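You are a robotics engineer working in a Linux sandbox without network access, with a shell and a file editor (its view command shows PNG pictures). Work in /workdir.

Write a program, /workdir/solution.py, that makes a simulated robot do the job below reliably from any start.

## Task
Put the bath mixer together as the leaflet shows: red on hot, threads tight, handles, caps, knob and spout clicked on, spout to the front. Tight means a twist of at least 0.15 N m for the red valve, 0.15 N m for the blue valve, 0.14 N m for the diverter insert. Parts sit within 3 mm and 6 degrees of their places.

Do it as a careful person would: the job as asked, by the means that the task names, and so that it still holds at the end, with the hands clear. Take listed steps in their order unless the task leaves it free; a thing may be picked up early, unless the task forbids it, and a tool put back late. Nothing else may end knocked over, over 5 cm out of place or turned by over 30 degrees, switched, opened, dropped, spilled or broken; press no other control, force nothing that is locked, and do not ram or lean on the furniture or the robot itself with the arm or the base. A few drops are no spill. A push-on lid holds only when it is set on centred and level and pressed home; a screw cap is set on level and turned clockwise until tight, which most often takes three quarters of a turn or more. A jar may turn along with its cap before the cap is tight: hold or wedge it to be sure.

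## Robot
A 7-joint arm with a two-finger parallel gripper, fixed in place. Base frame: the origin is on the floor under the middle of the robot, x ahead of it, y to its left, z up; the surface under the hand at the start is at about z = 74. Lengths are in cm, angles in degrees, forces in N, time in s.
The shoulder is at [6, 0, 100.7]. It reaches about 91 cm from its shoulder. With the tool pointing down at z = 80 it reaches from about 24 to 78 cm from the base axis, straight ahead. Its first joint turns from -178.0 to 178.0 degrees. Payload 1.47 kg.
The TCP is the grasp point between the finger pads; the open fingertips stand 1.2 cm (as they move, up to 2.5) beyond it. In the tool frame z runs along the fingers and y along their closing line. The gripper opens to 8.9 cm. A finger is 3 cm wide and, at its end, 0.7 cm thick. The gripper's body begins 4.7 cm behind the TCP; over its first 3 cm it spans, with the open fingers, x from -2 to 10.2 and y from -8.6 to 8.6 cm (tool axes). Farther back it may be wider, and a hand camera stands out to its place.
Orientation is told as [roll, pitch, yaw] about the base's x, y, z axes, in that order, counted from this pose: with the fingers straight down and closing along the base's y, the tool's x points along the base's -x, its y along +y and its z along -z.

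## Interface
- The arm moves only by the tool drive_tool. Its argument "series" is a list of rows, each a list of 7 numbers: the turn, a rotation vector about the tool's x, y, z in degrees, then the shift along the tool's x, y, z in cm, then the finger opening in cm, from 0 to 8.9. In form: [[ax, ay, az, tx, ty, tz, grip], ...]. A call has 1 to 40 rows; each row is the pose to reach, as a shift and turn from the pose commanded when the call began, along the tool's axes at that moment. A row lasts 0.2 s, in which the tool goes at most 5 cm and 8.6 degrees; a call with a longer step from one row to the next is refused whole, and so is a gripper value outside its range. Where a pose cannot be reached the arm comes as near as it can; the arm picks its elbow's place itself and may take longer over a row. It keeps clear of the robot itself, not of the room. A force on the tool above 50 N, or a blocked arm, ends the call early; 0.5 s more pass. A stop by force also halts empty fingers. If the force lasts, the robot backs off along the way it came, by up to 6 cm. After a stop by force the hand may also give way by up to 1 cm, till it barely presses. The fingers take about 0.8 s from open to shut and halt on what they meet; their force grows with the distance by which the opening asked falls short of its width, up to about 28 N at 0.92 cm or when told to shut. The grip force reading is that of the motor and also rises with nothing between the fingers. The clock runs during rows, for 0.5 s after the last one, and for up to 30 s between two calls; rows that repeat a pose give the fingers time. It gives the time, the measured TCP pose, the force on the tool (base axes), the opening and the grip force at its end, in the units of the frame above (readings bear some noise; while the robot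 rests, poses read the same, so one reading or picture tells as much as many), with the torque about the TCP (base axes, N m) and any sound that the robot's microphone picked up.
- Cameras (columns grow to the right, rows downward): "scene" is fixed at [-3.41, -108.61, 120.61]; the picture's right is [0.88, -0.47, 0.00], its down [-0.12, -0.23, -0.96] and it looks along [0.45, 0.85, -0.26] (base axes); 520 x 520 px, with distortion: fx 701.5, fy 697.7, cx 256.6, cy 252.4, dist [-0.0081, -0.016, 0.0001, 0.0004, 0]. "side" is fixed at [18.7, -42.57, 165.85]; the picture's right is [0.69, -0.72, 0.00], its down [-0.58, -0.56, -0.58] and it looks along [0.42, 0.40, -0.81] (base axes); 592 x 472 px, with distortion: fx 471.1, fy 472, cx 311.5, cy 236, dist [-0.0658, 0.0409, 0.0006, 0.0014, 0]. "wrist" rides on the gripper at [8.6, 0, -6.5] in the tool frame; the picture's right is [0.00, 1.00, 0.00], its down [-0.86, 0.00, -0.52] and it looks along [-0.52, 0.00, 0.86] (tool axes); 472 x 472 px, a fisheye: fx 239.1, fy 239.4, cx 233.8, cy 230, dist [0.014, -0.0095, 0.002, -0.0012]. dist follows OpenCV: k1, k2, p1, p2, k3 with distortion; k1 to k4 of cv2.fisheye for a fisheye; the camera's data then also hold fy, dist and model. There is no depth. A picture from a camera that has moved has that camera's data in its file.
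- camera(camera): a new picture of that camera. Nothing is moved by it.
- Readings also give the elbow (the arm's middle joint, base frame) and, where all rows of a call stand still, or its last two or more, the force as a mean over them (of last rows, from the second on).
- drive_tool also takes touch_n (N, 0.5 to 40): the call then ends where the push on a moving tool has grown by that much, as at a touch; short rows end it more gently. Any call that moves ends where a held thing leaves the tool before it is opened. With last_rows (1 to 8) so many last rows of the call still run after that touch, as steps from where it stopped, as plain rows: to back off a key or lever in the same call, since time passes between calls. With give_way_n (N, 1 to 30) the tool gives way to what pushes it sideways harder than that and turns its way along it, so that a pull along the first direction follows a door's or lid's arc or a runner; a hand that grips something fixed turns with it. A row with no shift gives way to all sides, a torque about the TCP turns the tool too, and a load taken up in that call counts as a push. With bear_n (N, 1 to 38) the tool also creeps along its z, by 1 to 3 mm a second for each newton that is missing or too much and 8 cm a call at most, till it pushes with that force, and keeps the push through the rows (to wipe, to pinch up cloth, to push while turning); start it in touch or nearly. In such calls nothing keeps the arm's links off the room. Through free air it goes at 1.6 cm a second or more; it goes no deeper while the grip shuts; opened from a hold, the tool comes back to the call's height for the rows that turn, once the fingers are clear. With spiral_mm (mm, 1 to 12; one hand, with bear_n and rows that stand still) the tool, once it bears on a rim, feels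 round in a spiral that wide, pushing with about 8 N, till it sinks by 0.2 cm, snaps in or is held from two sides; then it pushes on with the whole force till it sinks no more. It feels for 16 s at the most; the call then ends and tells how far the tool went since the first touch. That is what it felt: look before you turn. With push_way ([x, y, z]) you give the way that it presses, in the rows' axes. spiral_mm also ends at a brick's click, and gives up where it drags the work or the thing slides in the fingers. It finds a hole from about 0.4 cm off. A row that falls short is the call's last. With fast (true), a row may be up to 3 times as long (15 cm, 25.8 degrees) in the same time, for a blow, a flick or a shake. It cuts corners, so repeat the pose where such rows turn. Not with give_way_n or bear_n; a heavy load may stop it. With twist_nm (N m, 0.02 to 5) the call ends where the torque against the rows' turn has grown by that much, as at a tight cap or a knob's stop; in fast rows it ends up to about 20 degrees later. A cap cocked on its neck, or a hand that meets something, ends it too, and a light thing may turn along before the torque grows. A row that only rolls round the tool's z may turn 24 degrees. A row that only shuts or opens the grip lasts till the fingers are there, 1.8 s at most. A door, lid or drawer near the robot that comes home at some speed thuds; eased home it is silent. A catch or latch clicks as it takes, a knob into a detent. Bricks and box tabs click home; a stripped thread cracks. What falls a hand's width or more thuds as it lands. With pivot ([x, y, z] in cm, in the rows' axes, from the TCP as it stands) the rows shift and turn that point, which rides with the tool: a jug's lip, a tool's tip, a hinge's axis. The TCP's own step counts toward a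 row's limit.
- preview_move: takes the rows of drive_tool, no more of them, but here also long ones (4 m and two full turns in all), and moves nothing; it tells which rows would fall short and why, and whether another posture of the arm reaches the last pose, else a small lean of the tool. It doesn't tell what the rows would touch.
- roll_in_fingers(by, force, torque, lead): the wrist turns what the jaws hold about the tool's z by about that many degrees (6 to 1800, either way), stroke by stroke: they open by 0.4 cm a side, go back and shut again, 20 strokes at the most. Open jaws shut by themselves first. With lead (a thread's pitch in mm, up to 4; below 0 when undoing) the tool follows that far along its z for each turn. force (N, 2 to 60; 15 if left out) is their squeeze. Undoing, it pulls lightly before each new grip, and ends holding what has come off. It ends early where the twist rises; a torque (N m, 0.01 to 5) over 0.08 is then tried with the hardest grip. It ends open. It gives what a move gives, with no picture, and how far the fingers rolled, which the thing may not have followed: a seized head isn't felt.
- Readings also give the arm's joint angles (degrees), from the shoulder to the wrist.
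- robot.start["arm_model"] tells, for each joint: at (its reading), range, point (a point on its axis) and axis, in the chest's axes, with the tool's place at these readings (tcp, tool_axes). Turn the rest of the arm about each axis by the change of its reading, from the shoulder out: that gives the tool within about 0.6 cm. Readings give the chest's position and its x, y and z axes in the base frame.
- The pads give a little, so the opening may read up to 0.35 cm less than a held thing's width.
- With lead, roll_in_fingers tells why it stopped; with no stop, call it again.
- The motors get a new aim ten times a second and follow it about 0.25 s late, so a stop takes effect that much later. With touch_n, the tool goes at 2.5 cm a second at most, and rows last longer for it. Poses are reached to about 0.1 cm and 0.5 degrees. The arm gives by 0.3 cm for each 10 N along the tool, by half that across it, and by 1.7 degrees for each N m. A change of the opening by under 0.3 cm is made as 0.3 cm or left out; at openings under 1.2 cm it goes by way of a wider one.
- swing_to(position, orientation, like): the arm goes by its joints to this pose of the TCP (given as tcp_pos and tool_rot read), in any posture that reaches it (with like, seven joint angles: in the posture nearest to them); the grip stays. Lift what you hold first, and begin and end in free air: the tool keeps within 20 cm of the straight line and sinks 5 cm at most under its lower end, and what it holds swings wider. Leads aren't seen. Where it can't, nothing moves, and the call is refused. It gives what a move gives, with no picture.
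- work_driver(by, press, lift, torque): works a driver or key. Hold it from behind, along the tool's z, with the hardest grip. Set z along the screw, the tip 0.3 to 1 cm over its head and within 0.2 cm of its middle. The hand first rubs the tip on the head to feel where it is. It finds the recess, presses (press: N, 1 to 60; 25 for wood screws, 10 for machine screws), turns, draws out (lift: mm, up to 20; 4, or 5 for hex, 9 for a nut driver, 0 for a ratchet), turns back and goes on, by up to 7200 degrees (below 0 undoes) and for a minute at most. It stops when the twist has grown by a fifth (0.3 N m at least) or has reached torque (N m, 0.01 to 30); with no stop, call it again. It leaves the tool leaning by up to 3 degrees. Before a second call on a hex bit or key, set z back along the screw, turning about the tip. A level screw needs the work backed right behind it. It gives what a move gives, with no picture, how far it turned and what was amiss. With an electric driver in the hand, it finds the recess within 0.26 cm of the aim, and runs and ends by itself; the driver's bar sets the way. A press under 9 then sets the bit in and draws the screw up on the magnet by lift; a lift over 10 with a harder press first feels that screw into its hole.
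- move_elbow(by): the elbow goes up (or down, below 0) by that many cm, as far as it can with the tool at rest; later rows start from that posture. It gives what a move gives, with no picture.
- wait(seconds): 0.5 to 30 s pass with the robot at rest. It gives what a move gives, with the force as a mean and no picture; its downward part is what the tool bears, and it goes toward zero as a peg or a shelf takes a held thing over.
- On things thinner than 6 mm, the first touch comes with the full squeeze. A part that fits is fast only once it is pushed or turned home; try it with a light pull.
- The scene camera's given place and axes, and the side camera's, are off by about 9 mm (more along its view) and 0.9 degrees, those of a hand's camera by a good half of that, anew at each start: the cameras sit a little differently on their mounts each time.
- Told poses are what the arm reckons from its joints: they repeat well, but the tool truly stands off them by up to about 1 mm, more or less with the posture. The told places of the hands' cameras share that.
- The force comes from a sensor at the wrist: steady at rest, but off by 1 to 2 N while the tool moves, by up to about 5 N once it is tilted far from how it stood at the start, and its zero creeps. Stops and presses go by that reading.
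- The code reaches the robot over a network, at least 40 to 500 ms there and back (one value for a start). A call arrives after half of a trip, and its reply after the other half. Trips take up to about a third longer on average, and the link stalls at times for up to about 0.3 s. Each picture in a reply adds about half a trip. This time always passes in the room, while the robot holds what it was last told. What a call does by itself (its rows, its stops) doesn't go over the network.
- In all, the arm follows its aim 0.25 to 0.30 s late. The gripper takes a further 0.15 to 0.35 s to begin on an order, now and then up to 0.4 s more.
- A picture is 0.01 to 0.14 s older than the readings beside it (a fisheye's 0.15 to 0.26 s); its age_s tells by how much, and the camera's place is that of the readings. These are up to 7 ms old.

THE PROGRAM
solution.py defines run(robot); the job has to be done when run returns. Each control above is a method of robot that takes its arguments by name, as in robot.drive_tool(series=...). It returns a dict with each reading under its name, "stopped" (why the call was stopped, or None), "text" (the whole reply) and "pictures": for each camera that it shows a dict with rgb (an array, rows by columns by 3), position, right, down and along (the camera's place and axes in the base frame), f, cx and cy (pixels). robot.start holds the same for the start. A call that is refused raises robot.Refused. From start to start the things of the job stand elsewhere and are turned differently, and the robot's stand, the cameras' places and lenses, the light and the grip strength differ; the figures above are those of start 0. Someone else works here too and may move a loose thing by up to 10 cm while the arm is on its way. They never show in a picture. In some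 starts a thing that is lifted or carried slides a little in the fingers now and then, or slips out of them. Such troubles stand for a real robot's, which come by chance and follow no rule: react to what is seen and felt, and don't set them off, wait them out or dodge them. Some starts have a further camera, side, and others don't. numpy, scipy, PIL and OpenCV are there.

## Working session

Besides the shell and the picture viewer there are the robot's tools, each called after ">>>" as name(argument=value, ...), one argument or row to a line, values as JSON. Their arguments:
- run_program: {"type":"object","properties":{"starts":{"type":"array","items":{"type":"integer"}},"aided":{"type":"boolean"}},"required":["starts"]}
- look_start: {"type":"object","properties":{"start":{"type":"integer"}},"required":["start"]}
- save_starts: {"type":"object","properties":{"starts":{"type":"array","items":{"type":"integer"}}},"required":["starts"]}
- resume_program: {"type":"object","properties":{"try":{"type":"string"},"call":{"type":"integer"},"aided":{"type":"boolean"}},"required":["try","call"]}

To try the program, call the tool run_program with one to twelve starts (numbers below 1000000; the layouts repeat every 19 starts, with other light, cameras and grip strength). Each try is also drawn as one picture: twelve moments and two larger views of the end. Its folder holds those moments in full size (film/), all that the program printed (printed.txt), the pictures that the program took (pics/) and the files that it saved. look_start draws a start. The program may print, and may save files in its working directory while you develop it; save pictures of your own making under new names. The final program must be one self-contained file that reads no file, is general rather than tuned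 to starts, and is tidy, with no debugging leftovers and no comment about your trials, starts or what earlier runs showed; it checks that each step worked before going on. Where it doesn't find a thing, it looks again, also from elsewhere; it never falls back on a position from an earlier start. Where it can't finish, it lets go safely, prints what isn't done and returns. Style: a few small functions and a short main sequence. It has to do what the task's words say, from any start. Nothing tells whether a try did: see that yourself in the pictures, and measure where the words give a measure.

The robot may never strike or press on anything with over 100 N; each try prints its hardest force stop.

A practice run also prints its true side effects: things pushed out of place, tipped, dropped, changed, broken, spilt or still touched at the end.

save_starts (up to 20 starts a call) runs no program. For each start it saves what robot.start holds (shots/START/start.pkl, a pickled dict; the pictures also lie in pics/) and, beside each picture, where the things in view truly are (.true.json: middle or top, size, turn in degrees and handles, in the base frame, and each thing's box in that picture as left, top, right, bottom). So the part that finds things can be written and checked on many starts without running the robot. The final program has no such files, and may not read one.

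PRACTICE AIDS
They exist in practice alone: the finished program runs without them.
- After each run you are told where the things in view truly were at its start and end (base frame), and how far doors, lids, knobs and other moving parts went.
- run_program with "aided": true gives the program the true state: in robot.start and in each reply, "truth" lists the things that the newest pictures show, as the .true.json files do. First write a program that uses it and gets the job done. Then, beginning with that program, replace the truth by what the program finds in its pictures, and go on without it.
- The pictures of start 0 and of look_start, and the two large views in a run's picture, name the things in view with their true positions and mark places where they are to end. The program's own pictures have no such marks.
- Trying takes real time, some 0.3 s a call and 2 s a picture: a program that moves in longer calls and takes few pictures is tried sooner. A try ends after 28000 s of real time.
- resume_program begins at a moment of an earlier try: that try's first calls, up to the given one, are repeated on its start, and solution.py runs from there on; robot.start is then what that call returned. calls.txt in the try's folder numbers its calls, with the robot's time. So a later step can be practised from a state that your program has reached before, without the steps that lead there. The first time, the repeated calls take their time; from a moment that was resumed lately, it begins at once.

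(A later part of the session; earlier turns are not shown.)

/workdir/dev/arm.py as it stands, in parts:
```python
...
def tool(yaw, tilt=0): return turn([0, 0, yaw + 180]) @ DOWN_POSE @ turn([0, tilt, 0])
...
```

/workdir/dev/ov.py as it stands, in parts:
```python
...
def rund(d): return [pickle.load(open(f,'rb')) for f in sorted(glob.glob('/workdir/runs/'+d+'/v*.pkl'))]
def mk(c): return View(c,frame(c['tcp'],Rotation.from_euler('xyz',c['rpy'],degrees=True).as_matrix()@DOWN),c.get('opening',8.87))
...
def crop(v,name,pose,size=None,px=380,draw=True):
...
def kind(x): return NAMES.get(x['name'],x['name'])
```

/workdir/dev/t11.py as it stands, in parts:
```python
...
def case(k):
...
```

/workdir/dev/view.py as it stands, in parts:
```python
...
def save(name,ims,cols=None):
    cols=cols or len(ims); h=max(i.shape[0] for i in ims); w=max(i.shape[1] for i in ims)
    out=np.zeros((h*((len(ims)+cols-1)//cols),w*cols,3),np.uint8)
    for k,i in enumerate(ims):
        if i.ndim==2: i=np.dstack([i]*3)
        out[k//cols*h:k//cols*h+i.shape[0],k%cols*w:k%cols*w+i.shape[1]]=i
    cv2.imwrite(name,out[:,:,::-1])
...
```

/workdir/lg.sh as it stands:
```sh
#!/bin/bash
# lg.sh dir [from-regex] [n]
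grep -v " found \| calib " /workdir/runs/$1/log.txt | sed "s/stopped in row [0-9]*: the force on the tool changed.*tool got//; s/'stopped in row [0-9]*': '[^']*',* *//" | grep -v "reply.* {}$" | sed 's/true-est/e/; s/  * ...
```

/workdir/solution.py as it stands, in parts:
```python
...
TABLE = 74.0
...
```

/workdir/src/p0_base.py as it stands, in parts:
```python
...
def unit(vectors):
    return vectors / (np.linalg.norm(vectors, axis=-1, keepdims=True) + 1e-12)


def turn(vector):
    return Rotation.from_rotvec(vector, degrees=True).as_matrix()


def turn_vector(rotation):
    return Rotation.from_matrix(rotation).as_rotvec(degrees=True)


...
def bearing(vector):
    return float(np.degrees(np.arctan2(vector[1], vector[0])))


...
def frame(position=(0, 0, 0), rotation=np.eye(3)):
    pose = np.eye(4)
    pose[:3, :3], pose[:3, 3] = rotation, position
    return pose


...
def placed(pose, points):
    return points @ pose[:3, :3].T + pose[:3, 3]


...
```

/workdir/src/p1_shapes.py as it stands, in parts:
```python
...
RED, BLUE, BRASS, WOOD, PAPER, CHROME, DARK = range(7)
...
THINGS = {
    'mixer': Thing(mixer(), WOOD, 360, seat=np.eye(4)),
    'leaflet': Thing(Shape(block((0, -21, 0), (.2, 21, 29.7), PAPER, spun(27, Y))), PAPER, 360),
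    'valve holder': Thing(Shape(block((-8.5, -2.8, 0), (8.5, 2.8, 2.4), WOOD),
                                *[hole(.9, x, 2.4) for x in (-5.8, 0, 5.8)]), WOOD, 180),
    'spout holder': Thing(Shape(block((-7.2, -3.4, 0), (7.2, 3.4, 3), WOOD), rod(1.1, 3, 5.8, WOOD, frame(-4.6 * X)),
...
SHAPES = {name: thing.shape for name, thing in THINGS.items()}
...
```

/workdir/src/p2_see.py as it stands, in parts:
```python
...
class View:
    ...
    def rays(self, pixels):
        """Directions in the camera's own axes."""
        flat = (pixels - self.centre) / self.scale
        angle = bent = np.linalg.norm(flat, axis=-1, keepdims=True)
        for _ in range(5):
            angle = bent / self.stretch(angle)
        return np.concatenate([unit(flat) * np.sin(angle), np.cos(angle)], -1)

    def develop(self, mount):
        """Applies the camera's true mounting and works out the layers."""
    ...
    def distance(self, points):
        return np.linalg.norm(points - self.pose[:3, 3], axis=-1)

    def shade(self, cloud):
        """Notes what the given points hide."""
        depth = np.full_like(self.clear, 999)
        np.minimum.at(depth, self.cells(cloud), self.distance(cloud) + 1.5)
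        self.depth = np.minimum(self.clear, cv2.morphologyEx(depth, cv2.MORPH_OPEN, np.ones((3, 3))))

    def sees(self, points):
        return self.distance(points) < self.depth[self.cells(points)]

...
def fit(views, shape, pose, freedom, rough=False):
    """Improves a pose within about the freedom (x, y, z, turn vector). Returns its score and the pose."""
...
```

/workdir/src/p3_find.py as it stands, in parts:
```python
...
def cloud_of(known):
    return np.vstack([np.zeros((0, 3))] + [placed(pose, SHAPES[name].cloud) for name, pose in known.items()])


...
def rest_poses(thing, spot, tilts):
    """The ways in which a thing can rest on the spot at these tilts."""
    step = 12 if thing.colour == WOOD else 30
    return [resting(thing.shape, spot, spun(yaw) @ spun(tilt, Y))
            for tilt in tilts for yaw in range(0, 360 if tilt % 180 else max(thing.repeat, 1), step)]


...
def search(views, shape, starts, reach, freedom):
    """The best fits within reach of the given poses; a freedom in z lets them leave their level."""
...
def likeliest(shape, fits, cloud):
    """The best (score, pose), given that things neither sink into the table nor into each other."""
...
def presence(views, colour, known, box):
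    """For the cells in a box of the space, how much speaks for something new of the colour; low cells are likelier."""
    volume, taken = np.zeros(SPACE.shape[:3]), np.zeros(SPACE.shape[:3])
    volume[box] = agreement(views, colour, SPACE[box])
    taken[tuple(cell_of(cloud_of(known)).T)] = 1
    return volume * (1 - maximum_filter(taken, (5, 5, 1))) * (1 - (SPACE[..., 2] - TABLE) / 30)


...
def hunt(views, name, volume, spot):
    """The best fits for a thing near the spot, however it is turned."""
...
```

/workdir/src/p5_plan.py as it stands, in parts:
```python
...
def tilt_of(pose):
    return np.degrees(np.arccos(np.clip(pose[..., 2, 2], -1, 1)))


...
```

View /tmp/c.png

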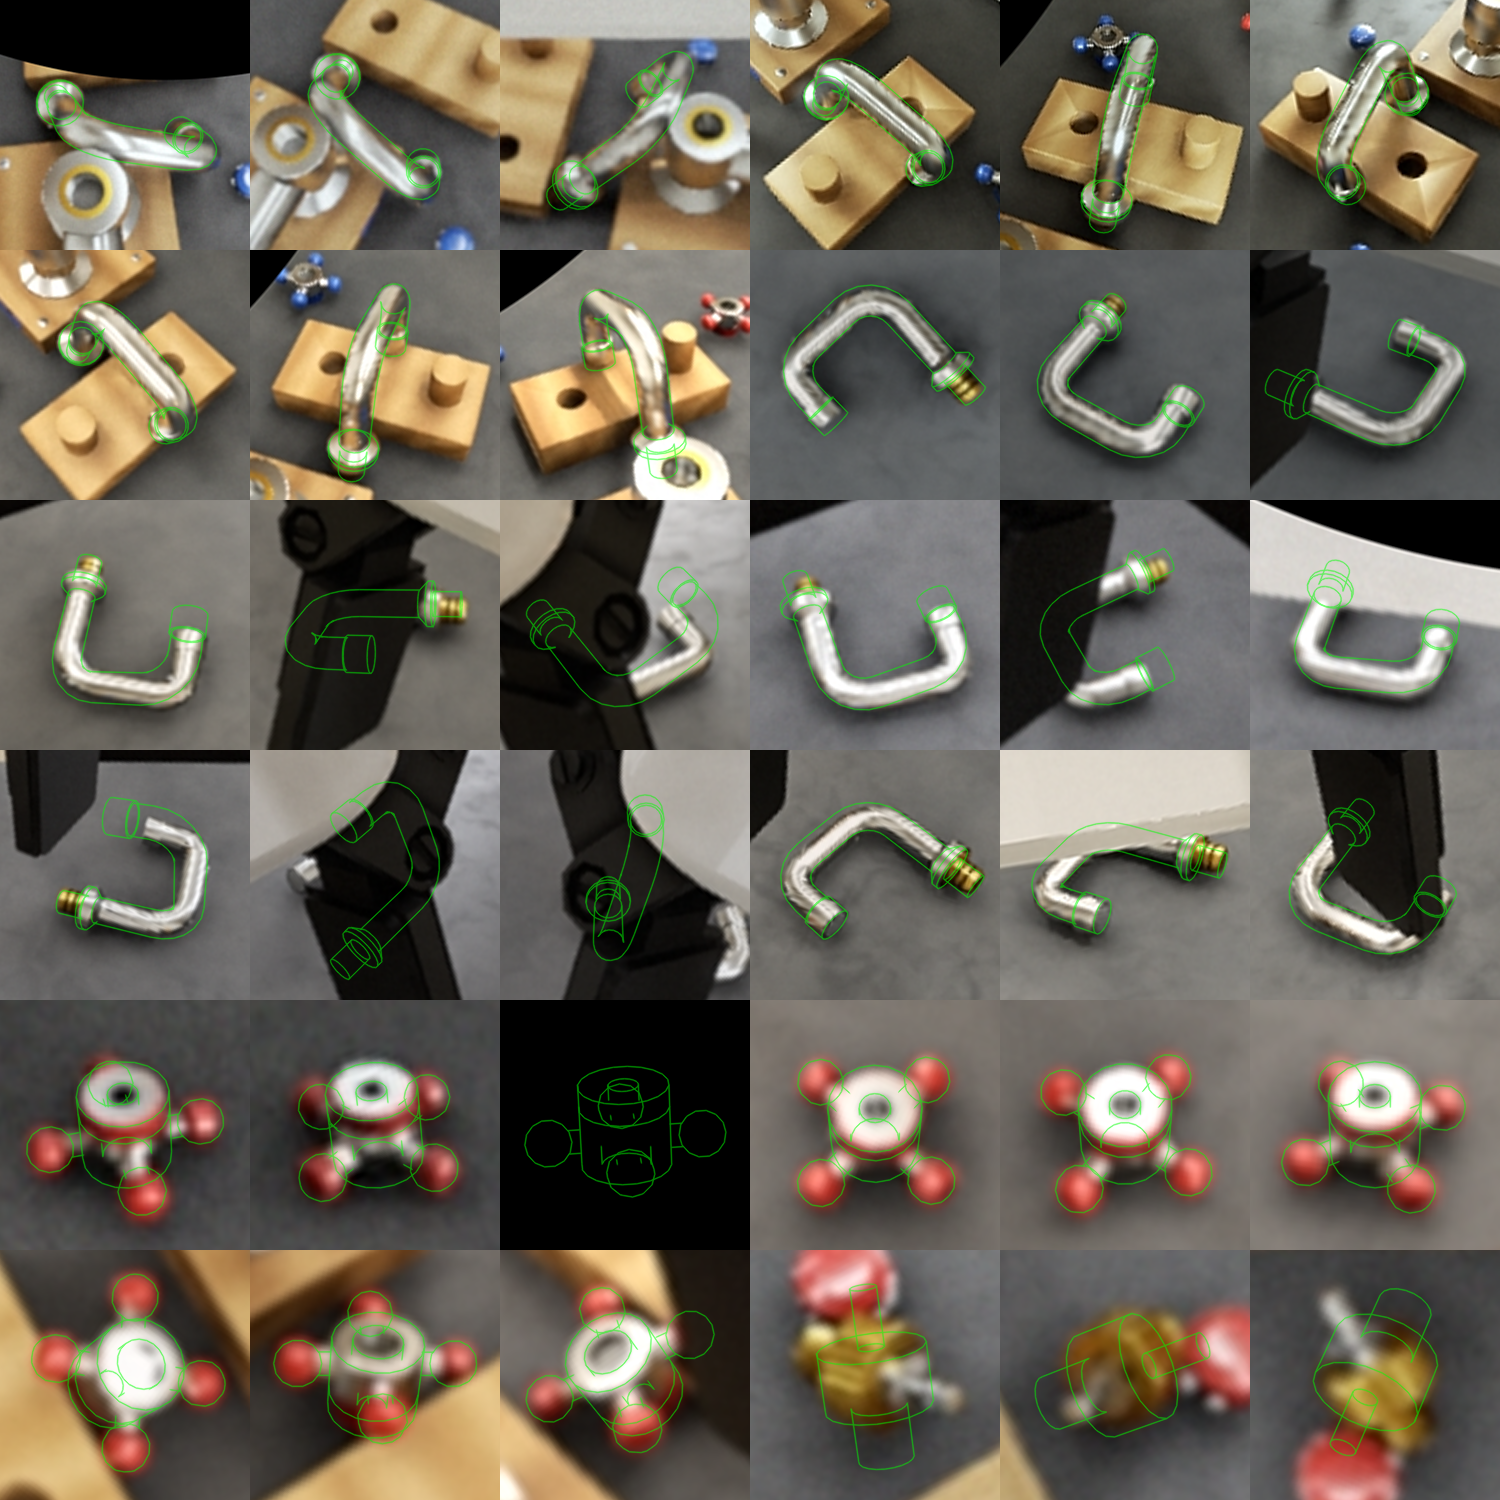

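```bash
cd /workdir/dev; export OMP_NUM_THREADS=1; python3 - <<'E'
from t11 import *
V,name,known=case('4i'); th=THINGS[name]
for tilt in (90,65,124):
    f=search(V,th.shape,rest_poses(th,np.array([54,-1.7,74]),[tilt]),1.2,[.5,.5,0,0,0,8]); s,p=max(f,key=lambda x:x[0]); print(tilt,s,likeliest(th.shape,f,cloud_of(known))[0],placed(p,th.shape.middle),bearing(p[:3,2]))
    if tilt==65: best=p
vol=presence(V,BRASS,known,np.s_[:])
print([(round(s,2),placed(p,th.shape.middle),tilt_of(p),bearing(p[:3,2])) for s,p in hunt(V,name,vol,np.array([54,-1.7,75.3]))])
m=placed(best,th.shape.middle); V=sorted(V,key=lambda v:v.distance(m)+99*(not v.sees(m)))
save('/tmp/a.png',[crop(v,name,best,px=300,size=8) for v in V[:5]],5)
E
```

```text
90 0.38756075842646365 0.3304179012836065 [53.87 -1.8  75.25] 36.109564577882324
65 0.5450725780897007 0.4879297209468435 [54.05 -1.76 75.46] 31.940389273316676
124 0.4385596049259336 0.409988176354505 [54.02 -1.71 75.4 ] -155.80144655485356
[(np.float64(0.36), array([53.65, -1.52, 73.99]), np.float64(146.67477524381715), 131.10505258057225), (np.float64(0.5), array([54.  , -1.73, 75.33]), np.float64(21.01852640135776), 21.639173092205), (np.float64(0.41), array([54.11, -1.76, 75.49]), np.float64(19.06885499472186), -153.71563178182186), (np.float64(0.35), array([53.89, -1.76, 75.11]), np.float64(57.32057018403064), 157.34479689516067)]
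```

View /tmp/a.png

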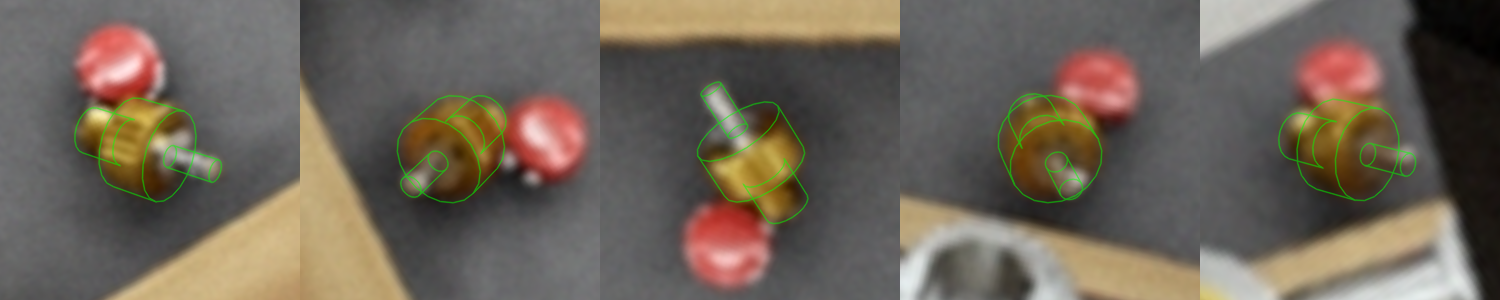

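```bash
cd /workdir; cat > dev/slides.py <<'E'
import re,sys,glob,numpy as np
for d in sorted(glob.glob('/workdir/runs/%s_*'%sys.argv[1])):
    part=None;g=None
    for l in open(d+'/log.txt'):
        if '=====' in l: part=l.split('===== ')[1].strip()
        m=re.search(r'(gripped|above|touched|spiralled) (v\d+) o ([\d.]+) true-est \[(.*?)\] tilt (\d+) yaw (\S+) *(?:from goal \[(.*)\])?',l)
        if not m: continue
        e=np.array(m[4].split(),float); t=int(m[5])
        if m[1]=='gripped': g=e; row=[]
        if m[1]=='above': a=e; at=t; av=m[2]
        if m[1]=='touched':
            fg=np.array(m[7].split(),float); sl=abs(np.linalg.norm(a)-np.linalg.norm(g))>.12 or at>1
            if sl or fg[2]>.25 or fg[2]<-.25: print(d[-9:],part,av,'g',g,'a',a,'t',at,'| touch',e,t,fg,'SLIDE' if sl else '')
        if m[1]=='spiralled': print('      spiral',e,t,m[7])
E
python3 dev/slides.py 021 | sed 's/  */ /g' | grep -v spout; ./lg.sh 021_start19 "===== insert" 14
```

```text
1_start19 blue valve v26 g [0.47 0.11 0. ] a [-0.13 -0. 0.36] t 0 | touch [-0.05 -0.05 0.44] 0 [ 0.11 -0.02 -0.34] 
1_start19 insert v40 g [ 0.1 0.04 -0.05] a [ 0.04 -0.09 -0.25] t 0 | touch [-0. -0.03 -0.27] 0 [ 0.07 -0.03 0.27] SLIDE
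 spiral [-0.01 -0.1 -0.21] 0 0.06 0.13 0.21
1_start19 red shroud v46 g [ 0.3 -0.03 -0. ] a [ 0.3 -0.06 0. ] t 0 | touch [ 0.34 -0.06 0.03] 1 [0.03 0.01 1.17] 
 spiral [ 0.32 -0.05 0.04] 0 -0.13 -0.01 -0.04
1_start19 blue shroud v52 g [ 0.28 -0.01 -0. ] a [ 0.29 -0.14 0.02] t 0 | touch [ 0.3 -0.14 0.03] 11 [ 0.05 -0.01 0.77] 
 spiral [ 0.25 -0.12 0.07] 9 -0.21 0.06 0.53
1_start19 red handle v58 g [0.36 0.03 0. ] a [ 0.24 0.25 -0.03] t 0 | touch [0.18 0.25 0.02] 0 [-0.01 -0.1 1.36] 
 spiral [0.28 0.23 0.25] 8 -0.32 -0.4 0.23
1_start19 blue handle v74 g [ 0.23 -0.3 0. ] a [ 0.22 -0.27 0.01] t 0 | touch [ 0.19 -0.26 0.05] 0 [-0.05 0.1 1.33] 
 spiral [ 0.26 -0.22 0.12] 1 -0.22 0.18 -0.04
1_start21 red valve v13 g [-0.09 0.21 -0. ] a [-0.02 -0.21 -0.11] t 1 | touch [-0.05 -0.17 -0.14] 1 [-0.02 -0.08 1.14] 
 spiral [-0.03 -0.24 -0.11] 0 0.07 0.24 0.11
1_start21 blue valve v19 g [ 0.01 -0. 0. ] a [0.18 0.01 0.05] t 0 | touch [ 0.22 -0.01 0.04] 0 [ 0.04 -0.05 0.86] SLIDE
 spiral [ 0.2 -0.07 0.08] 0 -0.09 0.12 -0.08
1_start21 insert v25 g [-0.38 0.08 -0.04] a [ 0.21 -0.01 -0.29] t 1 | touch [ 0.27 -0.03 -0.26] 2 [-0.03 -0.02 0.96] 
 spiral [ 0.27 -0.04 -0.27] 0 -0.17 0.09 0.27
1_start21 red shroud v31 g [-0.14 -0.12 -0. ] a [-0.31 0.02 -0.09] t 0 | touch [-0.23 0.04 -0.02] 3 [0.17 0. 0.32] SLIDE
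 spiral [-0.36 -0.03 0.23] 0 0.4 -0.02 -0.23
 spiral [ 0.45 -0.11 -0.23] 7 0.52 -0.17 1.5 
1_start26 red valve v13 g [ 0.24 -0.15 0. ] a [-0.01 -0.01 0.25] t 0 | touch [-0.01 0.04 0.26] 0 [ 0.08 0.02 -0.26] 
1_start26 red shroud v38 g [ 0.29 0.02 -0. ] a [0.32 0.06 0.03] t 0 | touch [0.3 0.02 0.04] 1 [-0.04 0.04 1.16] 
 spiral [0.31 0.03 0.02] 0 -0.14 0.03 -0.02
1_start26 blue shroud v44 g [ 0.25 0.05 -0. ] a [ 0.23 -0.06 -0.02] t 0 | touch [ 0.26 -0.04 0.06] 11 [-0.01 0.01 0.74] 
 spiral [0.13 0.03 0.11] 0 -0.02 0.12 -0.11
1_start26 red handle v50 g [0.36 0.01 0. ] a [ 0.26 0.29 -0.07] t 0 | touch [ 0.21 0.28 -0.02] 0 [-0.06 -0.11 1.3 ] 
 spiral [ 0.2 0.32 -0.02] 0 -0.16 -0.16 0. 
1_start26 blue handle v56 g [0.1 0.08 0. ] a [ 0.07 -0.07 -0.02] t 1 | touch [ 0.06 -0.01 -0.01] 0 [-0.02 0.08 1.09] 
 spiral [ 0.13 -0.04 0. ] 0 -0.06 0.07 -0.02
1_start26 ring v72 g [-0.07 0.17 0. ] a [ 0.19 -0.15 -0.05] t 2 | touch [ 0.18 -0.16 -0.02] 4 [0.07 0.02 1.02] SLIDE
 spiral [ 0.09 -0.13 0.12] 0 -0.13 0.09 -0.12
1_start27 blue valve v29 g [0.03 0.27 0. ] a [0.01 0.02 0.34] t 0 | touch [ 0.07 -0.03 0.25] 1 [0. 0.03 0.35] 
 spiral [-0.02 0.01 0.34] 0 0.1 -0.03 -0.34
1_start27 insert v35 g [-0.15 -0.31 -0.05] a [-0.03 0. 0.4 ] t 2 | touch [-0.01 -0.01 0.38] 0 [-0.01 0.01 -0.38] SLIDE
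1_start27 red shroud v40 g [ 0.07 0.06 -0. ] a [ 0.14 0. -0.04] t 0 | touch [0.06 0.01 0.01] 4 [ 0.03 -0.02 0.79] 
 spiral [0.03 0.06 0.09] 0 -0.03 0.03 -0.09
1_start27 blue shroud v46 g [0.13 0.15 0. ] a [ 0.11 -0.09 0.04] t 0 | touch [ 0.18 -0.03 -0.02] 0 [-0.01 0.02 1.22] 
 spiral [ 0.11 -0.02 0.01] 0 -0.14 0.11 -0.01
1_start27 red handle v52 g [ 0.08 -0.09 -0. ] a [ 0.07 -0.14 0.04] t 0 | touch [ 0.08 -0.12 -0. ] 0 [0.01 0.12 1.28] 
 spiral [ 0.08 -0.13 -0.01] 0 -0.1 0.14 -0.01
1_start29 insert v26 g [ 0.09 -0.12 -0.05] a [ 0.07 -0.14 -0.02] t 0 | touch [ 0.07 -0.16 -0.02] 0 [-0.04 0.02 0.62] 
 spiral [ 0.05 -0.11 0.02] 0 -0.04 0.07 -0.02
1_start29 blue handle v47 g [-0.25 -0.06 -0. ] a [-0.12 0.05 -0.04] t 1 | touch [-0.15 0.04 -0.07] 0 [ 0.05 -0.07 0.05] SLIDE
1_start29 knob v67 g [-0.39 -0.03 0. ] a [-0.39 -0.12 -0.02] t 0 | touch [-0.43 -0.04 0. ] 0 [-0.04 -0.09 1.08] 
 spiral [-0.32 -0. 0.05] 4 0.25 -0.03 0.03
 spiral [ 0.53 -0.11 -0.26] 10 0.37 -0.25 1.41
1_start32 red handle v52 g [0.06 0.03 0. ] a [0.02 0.01 0. ] t 1 | touch [-0. 0.02 0.05] 1 [-0.06 0.03 1.23] 
 spiral [-0.02 -0.02 0. ] 0 -0.04 -0.02 -0.02
1_start32 blue handle v58 g [0.03 0.01 0. ] a [-0.01 -0.06 0.01] t 0 | touch [ 0. -0.02 0.08] 1 [ 0.05 -0.03 1.1 ] 
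 spiral [-0.11 0.08 0.1 ] 1 0.08 -0.16 -0.12
1_start32 knob v79 g [-0.15 -0.03 0. ] a [-0.11 -0.01 -0.25] t 0 | touch [-0.12 -0.01 -0.36] 1 [ 0.06 -0.03 0.34] SLIDE
 spiral [-0.16 -0.02 -0.35] 0 0.15 -0.02 0.23
1_start33 red valve v16 g [0.3 0.26 0. ] a [-0.01 -0.16 0.43] t 0 | touch [ 0.12 -0.16 0.37] 0 [ 0.04 0.19 -0.37] 
1_start33 insert v29 g [ 0.43 0.39 -0.05] a [ 0.07 -0.21 0.59] t 1 | touch [ 0.11 -0.2 0.42] 0 [ 0.03 0.23 -0.42] 
1_start33 blue shroud v39 g [ 0.23 -0.03 0. ] a [ 0.26 -0.05 0.01] t 0 | touch [ 0.26 -0.04 -0.04] 1 [-0.03 0.08 0.74] 
 spiral [ 0.27 -0.09 0.02] 0 -0.13 0.02 -0.02
1_start33 red handle v45 g [ 0.19 -0.13 0. ] a [0.14 0.15 0.03] t 0 | touch [0.23 0.13 0.01] 0 [ 0.03 -0. 1.27] 
 spiral [0.21 0.16 0. ] 0 -0.06 -0.04 -0.02
1_start35 red handle v58 g [-0.51 0. 0. ] a [-0.4 -0.34 -0.01] t 180 | touch [-0.27 -0.16 0.39] 167 [-0.02 -0.13 1.39] SLIDE
 spiral [-0.05 0.03 0.82] 150 0.58 0.38 -0.04
1_start36 red shroud v31 g [0.11 0.06 0. ] a [0.17 0.05 0.01] t 0 | touch [ 0.18 0.01 -0.02] 1 [-0.02 -0.03 0.72] 
 spiral [0.16 0.05 0. ] 0 -0.09 -0.07 -0. 
1_start37 red valve v13 g [0.14 0.08 0. ] a [-0.22 -0.08 0.15] t 1 | touch [-0.18 -0.04 0.12] 0 [0.11 0.13 0.58] 
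 spiral [-0.14 -0.06 0.16] 0 0.2 0.15 -0.16
1_start37 blue shroud v34 g [ 0.05 0.03 -0. ] a [-0.06 -0.02 -0.46] t 0 | touch [ 0.03 0.04 -0.44] 0 [-0.01 0.04 0.44] SLIDE
 spiral [ 0.02 0.03 -0.36] 0 0.03 0.05 0.36
1_start37 ring v60 g [ 0.11 0.13 -0. ] a [-0.01 -0.04 0.01] t 0 | touch [ 0.11 -0.11 0.02] 0 [ 0.01 0.08 -0.02] SLIDE
 spiral [ 0.65 -0.05 -0.29] 9 0.41 -0.14 1.42
120/403 ===== insert
120/403 plan 9.2 [ 66.78 -15.74 76.87] yaw -26 lean -7 roll 0 open 1.5 -> [ 40.42 -27.42 76.87] yaw -45 lean -7 roll 0
125/420 spot v28 0.55 moved [0.02 0.28 0. ] e [ 0.27 -0.21 -0.05] tilt 90 yaw 154.0
128/424 spot v29 0.36 moved [-0.17 -0.04 0. ] e [ 0.32 -0.1 -0.05] tilt 90 yaw 58.0
129/425 !!!! the fingers did not get it
137/436 NEW PLACE diverter insert [57.6, -19.3, 75.2] tilt 90
155/457 plan 9.89 [ 55.81 -19.32 76.95] yaw 6 lean 60 roll -0 open 4.1 -> [67.39 -2.41 85.82] yaw -60 lean -30 roll 0
160/472 spot v37 0.64 moved [-0.13 -0.11 0. ] e [ 0.11 -0.05 -0.05] tilt 90 yaw -83.0
163/476 spot v38 0.55 moved [0.01 0.03 0. ] e [ 0.09 -0.05 -0.05] tilt 90 yaw -83.0
165/478 gripped v39 o 2.44 e [ 0.1 0.04 -0.05] tilt 90 yaw -83.0 
172/494 above v40 o 2.44 e [ 0.04 -0.09 -0.25] tilt 0 yaw -119.0 
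175/497 touched v41 o 2.44 e [-0. -0.03 -0.27] tilt 0 yaw -119.0 from goal [ 0.07 -0.03 0.27]
176/511 reply [67.48, -2.45, 85.96] [0.5, -0.3, 0.9] 2.44 stopped in row 3: it sank and bears again, or is held from two sides; {'the tool went since the first touch': [0.01, -0.05, -0.12]}
177/511 spiralled v42 o 2.44 e [-0.01 -0.1 -0.21] tilt 0 yaw -118.0 from goal [0.06 0.13 0.21]
```

```bash
cd /workdir; cat > dev/errs.py <<'E'
import re,sys,glob,numpy as np
np.set_printoptions(precision=2,suppress=True,linewidth=200)
for d in sorted(glob.glob('/workdir/runs/%s_*'%sys.argv[1])):
    part=None;R={1:[],2:[],0:[]};k=0;mix=''
    for l in open(d+'/log.txt'):
        if ' mixer [' in l: mix=' '.join(l.split()[2:])
        if '=====' in l: part=l.split('===== ')[1].strip()
        m=re.search(r'plan .*?\] yaw (\S+) lean (\S+)',l)
        if m: yaw=np.radians(float(m[1])); lean=float(m[2]); k=0
        m=re.search(r'spot v\d+ (\S+) moved \[(.*?)\] true-est \[(.*?)\] tilt (\d+)',l)
        if m and m[4]=='0' and lean==0 and part!='spout':
            e=np.array(m[3].split(),float); k+=1; Rm=np.array([[np.cos(yaw),np.sin(yaw)],[-np.sin(yaw),np.cos(yaw)]])
            R[k].append(Rm@e[:2])
            if k==1: R[0].append(e[:2]+np.array(m[2].split(),float)[:2])
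    print(d[-7:],' '.join('%s %s±%s'%(n,np.mean(R[k],0),np.std(R[k],0)) for k,n in((0,'survey'),(1,'s1'),(2,'s2'))).replace('  ',' '),'|',re.sub(r'(\.\d\d)\d+',r'\1',mix))
E
python3 dev/errs.py 021
```

```text
start19 survey [ 0.14 -0.09]±[0.05 0.04] s1 [ 0.17 -0.04]±[0.06 0.07] s2 [0.24 0.01]±[0.09 0.04] | [61.94 -0.94 74. ] 0.10 mount [-0.54 0.11 0.68] [ 0.05 -0.47 0.2 ]
start21 survey [0.03 0.06]±[0.07 0.08] s1 [-0.11 0.05]±[0.05 0.05] s2 [-0.17 0.07]±[0.08 0.03] | [ 61.96 -11.05 74. ] -0.02 mount [-0.03 -0.28 -0.75] [-0.59 -0.23 -0.02]
start22 survey [-0.21 0.78]±[0.44 1.89] s1 [-0.64 -0.1 ]±[1.5 0.55] s2 [-0.05 0.1 ]±[0.1 0.06] | [67.04 -1.09 74. ] 0.06 mount [-0.08 -0.23 -0.47] [ 0.15 0.83 -0.19]
start24 survey [ 0.07 -0.07]±[0.06 0.02] s1 [ 0.04 -0.03]±[0.04 0.03] s2 [-0.01 -0.02]±[0.06 0.05] | [61.92 -0.95 74. ] 0.02 mount [-0.09 -0.21 -0.18] [-0.39 -0.4 -0.1 ]
start26 survey [0.12 0.04]±[0.03 0.02] s1 [0.13 0.09]±[0.08 0.04] s2 [0.2 0.11]±[0.11 0.04] | [66.95 -6.06 74. ] 0.01 mount [ 0.24 -0.17 0.59] [-0.25 0.15 0. ]
start27 survey [ 0.01 -0. ]±[0.02 0.02] s1 [0.05 0.04]±[0.03 0.04] s2 [0.09 0.06]±[0.03 0.03] | [ 67.02 -10.99 74. ] 0.07 mount [-0.01 -0.14 -0.17] [-0.27 0.61 0.15]
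start29 survey [-0.04 -0.01]±[0.08 0.07] s1 [-0.11 -0.02]±[0.05 0.05] s2 [-0.17 -0.01]±[0.1 0.04] | [62.08 -0.98 74. ] 0.10 mount [0.19 0.12 1.58] [-0.19 -0.5 0.19]
start32 survey [-0.03 -0.04]±[0.06 0.06] s1 [-0.08 0.02]±[0.11 0.02] s2 [-0.03 0.01]±[0.07 0.04] | [62.06 4.05 74. ] -0.05 mount [-0.09 0.4 -0.16] [ 0.39 -0.04 -0.3 ]
start33 survey [0.17 0.06]±[0.02 0.03] s1 [0.18 0.06]±[0.02 0.05] s2 [0.24 0.05]±[0.04 0.04] | [61.86 8.97 74. ] 0.11 mount [ 0.55 -0.06 -0.33] [-0.09 0.26 -0.14]
start35 survey [-0.05 0. ]±[0.02 0.03] s1 [0.01 0.02]±[0.02 0.03] s2 [-0.02 0.03]±[0.02 0.03] | [61.99 9. 74. ] -0.07 mount [ 0.14 -0.25 0.24] [ 0.12 -0.15 0.06]
start36 survey [ 0.08 -0.02]±[0.07 0.02] s1 [0.03 0.01]±[0.05 0.05] s2 [0.03 0.03]±[0.09 0.07] | [61.94 -0.98 74. ] 0.01 mount [0.6 0.44 0.04] [ 0.73 0.21 -0.63]
start37 survey [0.04 0.1 ]±[0.05 0.05] s1 [0.03 0.05]±[0.1 0.06] s2 [-0.02 0.07]±[0.11 0.07] | [61.98 8.92 74. ] 0.01 mount [-0.34 0. 0. ] [-0.35 -0.1 0. ]
```

```bash
cd /workdir/dev; cat > t12.py <<'E'
from ov import *
import re
def matches(views):
    sift = cv2.SIFT_create(contrastThreshold=0.01)
    features = [sift.detectAndCompute(cv2.cvtColor(v.picture['rgb'], cv2.COLOR_RGB2GRAY), None) for v in views]
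    spots = [cv2.KeyPoint_convert(keys) - 0.25 for keys, _ in features]
    pairs = []
    for i, j in itertools.combinations(range(len(views)), 2):
        for best, second in cv2.BFMatcher().knnMatch(features[i][1], features[j][1], k=2):
            a, b = spots[i][best.queryIdx], spots[j][best.trainIdx]
            if best.distance < 0.7 * second.distance and np.linalg.norm(a - b) > 5:
                pairs.append((i, j, a, b))
    return list(map(np.array, zip(*pairs)))
def spots_of(d):
    C=rund(d); out=[]; part=None
    for l in open('/workdir/runs/'+d+'/log.txt'):
        if '=====' in l: part=l.split('===== ')[1].strip()
        m=re.search(r'plan .*?\] yaw (\S+) lean (\S+)',l)
        if m: lean=float(m[2]); k=0
        m=re.search(r'spot v(\d+) (\S+) moved \[(.*?)\] true-est \[(.*?)\] tilt (\d+)',l)
        if m and m[5]=='0' and lean==0 and part not in('spout',None) and float(m[2])>.5:
            k+=1; c=C[int(m[1])]; p=c['known'][part]; T=[x for x in c['truth'] if kind(x)==part or kind(x)=='shroud' and 'shroud' in part]
            t=min(T,key=lambda x:np.linalg.norm(x['centre']-p[:3,3])); out.append((k,part,c,p,np.array(t['centre'])))
    return C,out
def judge(S,mount):
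    R={1:[],2:[]}
    for k,part,c,p,t in S:
        v=mk(c).develop(mount); s,q=fit([v],SHAPES[part],p,[.25,.25,0,0,0,3*(THINGS[part].repeat>0)])
        R[k].append((t-placed(q,SHAPES[part].middle))@v.tool[:3,:2])
    return ' '.join('s%d %s±%.2f'%(k,np.mean(R[k],0),np.std(R[k],0)[0]) for k in R)
if __name__=='__main__':
  for s in sys.argv[1:]:
    d='021_start'+s; C,S=spots_of(d); V=[mk(c) for c in C[:10]]; first,second,a,b=matches(V); a,b,told=V[0].rays(a),V[0].rays(b),np.array([v.told for v in V])
    m=C[-1]['mount']; poses=told@m
    one,two=np.einsum('nij,nj->ni',poses[first,:3,:3],a),np.einsum('nij,nj->ni',poses[second,:3,:3],b); o1,o2=poses[first,:3,3],poses[second,:3,3]
    n=np.cross(one,two); t1=(np.cross(o2-o1,two)*n).sum(1)/(n*n).sum(1); miss=abs(((o2-o1)*unit(n)).sum(1)); z=(o1+t1[:,None]*one)[:,2]-74
    ok=miss<.08; print(s,len(a),ok.sum(),np.histogram(z[ok],np.arange(-.7,3.2,.2))[0],judge(S,m),flush=True)
E
export OMP_NUM_THREADS=1 OPENBLAS_NUM_THREADS=1; python3 t12.py 19 21 24 26 27 22 > /tmp/m1.txt 2>&1 & python3 t12.py 29 32 33 35 36 37 > /tmp/m2.txt 2>&1; wait; cat /tmp/m1.txt /tmp/m2.txt
```

```text
19 2439 825 [ 1  0  2 12  6  2  3  2  3  6  8  5 10  9 24 74 30  8  3] s1 [0.17 0.04]±0.07 s2 [ 0.24 -0.01]±0.09
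21 2364 584 [ 0  4  2  0  4  3  4  5  6  6  3  5 14 25 19  2  3  1  7] s1 [-0.11 -0.05]±0.05 s2 [-0.17 -0.07]±0.08
24 2208 744 [ 6  2  5  9  3  0  2  4  3  5  6  9 14 24 40 28 16  8  4] s1 [0.04 0.03]±0.04 s2 [-0.01  0.02]±0.06
26 2217 457 [ 0  3  1  3  0  1  0  2  7  6  8  8  6 18 19 23 10  4  3] s1 [ 0.13 -0.09]±0.08 s2 [ 0.2  -0.11]±0.11
27 1563 379 [ 2  1  4  1  5  7  4  1  1  6  3 10  5 20 13 20  6  0  1] s1 [ 0.05 -0.04]±0.04 s2 [ 0.09 -0.06]±0.03
22 2638 834 [ 0  1  5  2  0  3  6  3  3  2 10  8 13 21 33 31  4  9  3] s1 [-0.08 -0.11]±0.10 s2 [-0.05 -0.1 ]±0.09
29 2153 632 [ 0  0  2  2  8  1  1  3  2  4  8  8  4 16 51 19  4  8  7] s1 [-0.11  0.02]±0.05 s2 [-0.17  0.01]±0.10
32 2410 723 [ 3  1  7  7  5  3  9  6  7 11 14 21 23 23 25 40  7  3  3] s1 [-0.08 -0.01]±0.11 s2 [-0.03 -0.01]±0.07
33 2354 662 [ 0  3  4  4  0  3  1  2  2  1  6  5  4 11 14 20  8  6  4] s1 [ 0.18 -0.06]±0.02 s2 [ 0.24 -0.05]±0.04
35 2286 792 [ 1  4  5 10  3  1  0  1  6  3  7  6  8 12 43 14  4  3  3] s1 [ 0.01 -0.02]±0.02 s2 [-0.02 -0.03]±0.02
36 1895 468 [ 2  1  3  0  1  2  1  1  6  3  7 10  8 15 31 25  9  5  6] s1 [ 0.03 -0.02]±0.05 s2 [ 0.03 -0.03]±0.09
37 1807 503 [ 0  4 22 29 10  3  2  4  2  2  3  8  6 10 20 17  1  3  5] s1 [ 0.03 -0.05]±0.10 s2 [-0.02 -0.07]±0.11
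```

```bash
cd /workdir/dev; cat > t13.py <<'E'
from t12 import *
def calib(V,M,x0,H=None,sights=None,w=1):
    first,second,a,b=M; a,b,told=V[0].rays(a),V[0].rays(b),np.array([v.told for v in V])
    def misses(x):
        poses = told @ frame(x[:3], turn(x[3:6]))
        one, two = np.einsum('nij,nj->ni', poses[first, :3, :3], a), np.einsum('nij,nj->ni', poses[second, :3, :3], b)
        base = unit(poses[second, :3, 3] - poses[first, :3, 3])
        across = np.cross(base, one), np.cross(base, two)
        r=(across[0] * two).sum(1) / np.linalg.norm(np.hstack(across), axis=1) * V[0].scale[0]
        if H:
            p=[poses[i,:3,3]+d*((TABLE+H-poses[i,2,3])/d[:,2])[:,None] for i,d in((first,one),(second,two))]
            r=np.r_[r,((p[0]-p[1])[:,:2]*4).ravel()]
        if sights:
            vi,ti,ray,z=sights; d=np.einsum('nij,nj->ni',poses[vi,:3,:3],ray); p=(poses[vi,:3,3]+d*((z-poses[vi,2,3])/d[:,2])[:,None])[:,:2]
            same=ti[:,None]==ti; e=(p-same@p/same.sum(1)[:,None])*w
            r=np.r_[r,np.tile(e.ravel(),6)]
        return r
    x=least_squares(misses,x0,loss='cauchy',f_scale=.3).x
    return frame(x[:3],turn(x[3:]))
def sightings(V,known):
    out=[]
    for k,(name,pose) in enumerate(known.items()):
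        if name in('leaflet','spout','spout holder','mixer'): continue
        for i,v in enumerate(V):
            m=placed(pose,SHAPES[name].middle)
            if v.sees(m+Z) and v.distance(m)<38:
                s,q=fit([v],SHAPES[name],pose,[.15,.15,0,0,0,0])
                if s>.4: out.append((i,k,unit(placed(np.linalg.inv(v.pose)@q,SHAPES[name].middle)),m[2]))
    return list(map(np.array,zip(*out)))
if __name__=='__main__':
  for s in sys.argv[1:]:
    d='021_start'+s; C,S=spots_of(d); V=[mk(c) for c in C[:10]]; M=matches(V); m=C[-1]['mount']; x0=np.r_[m[:3,3],turn_vector(m[:3,:3])]
    V=[v.develop(m) for v in V]; known=C[10]['known']
    for v in V: v.shade(cloud_of({k:known[k] for k in('mixer','spout','spout holder','valve holder')}))
    sg=sightings(V,known)
    print(s,len(sg[0]),'plane',judge(S,calib(V,M,x0,2.22)),'| things',judge(S,calib(V,M,x0,None,sg,3)),flush=True)
E
export OMP_NUM_THREADS=1 OPENBLAS_NUM_THREADS=1; python3 t13.py 19 21 24 26 27 22 > /tmp/m1.txt 2>&1 & python3 t13.py 29 32 33 35 36 37 > /tmp/m2.txt 2>&1; wait; cat /tmp/m1.txt /tmp/m2.txt
```

```text
19 33 plane s1 [0.06 0.04]±0.07 s2 [0.03 0.01]±0.08 | things s1 [0.12 0.04]±0.07 s2 [0.14 0.01]±0.08
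21 37 plane s1 [-0.09 -0.05]±0.05 s2 [-0.12 -0.08]±0.08 | things s1 [ 0.01 -0.04]±0.05 s2 [ 0.04 -0.07]±0.09
24 34 plane s1 [0.03 0.03]±0.04 s2 [-0.03  0.02]±0.06 | things s1 [0.07 0.02]±0.04 s2 [ 0.06 -0.  ]±0.07
26 42 plane s1 [ 0.07 -0.09]±0.08 s2 [ 0.1  -0.11]±0.10 | things s1 [ 0.07 -0.09]±0.08 s2 [ 0.13 -0.11]±0.10
27 36 plane s1 [ 0.04 -0.04]±0.03 s2 [ 0.07 -0.06]±0.03 | things s1 [ 0.04 -0.05]±0.03 s2 [ 0.07 -0.07]±0.02
22 35 plane s1 [-0.17 -0.11]±0.15 s2 [-0.21 -0.11]±0.17 | things s1 [-0.08 -0.11]±0.10 s2 [-0.1  -0.11]±0.18
29 36 plane s1 [-0.09  0.03]±0.05 s2 [-0.16  0.03]±0.10 | things s1 [-0.08  0.02]±0.05 s2 [-0.12  0.01]±0.10
32 38 plane s1 [-0.14 -0.02]±0.10 s2 [-0.11 -0.02]±0.08 | things s1 [-0.09 -0.01]±0.10 s2 [-0.03 -0.01]±0.07
33 35 plane s1 [-0.28 -0.05]±0.03 s2 [-0.55  0.05]±0.03 | things s1 [ 0.14 -0.06]±0.02 s2 [ 0.17 -0.05]±0.04
35 33 plane s1 [ 0.02 -0.01]±0.03 s2 [-0.02 -0.02]±0.03 | things s1 [ 0.04 -0.02]±0.03 s2 [ 0.03 -0.03]±0.02
36 37 plane s1 [-0.02 -0.02]±0.05 s2 [-0.06 -0.02]±0.09 | things s1 [ 0.03 -0.01]±0.05 s2 [ 0.04 -0.03]±0.09
37 38 plane s1 [ 0.   -0.07]±0.10 s2 [-0.1  -0.08]±0.15 | things s1 [ 0.08 -0.05]±0.11 s2 [ 0.06 -0.07]±0.11
```

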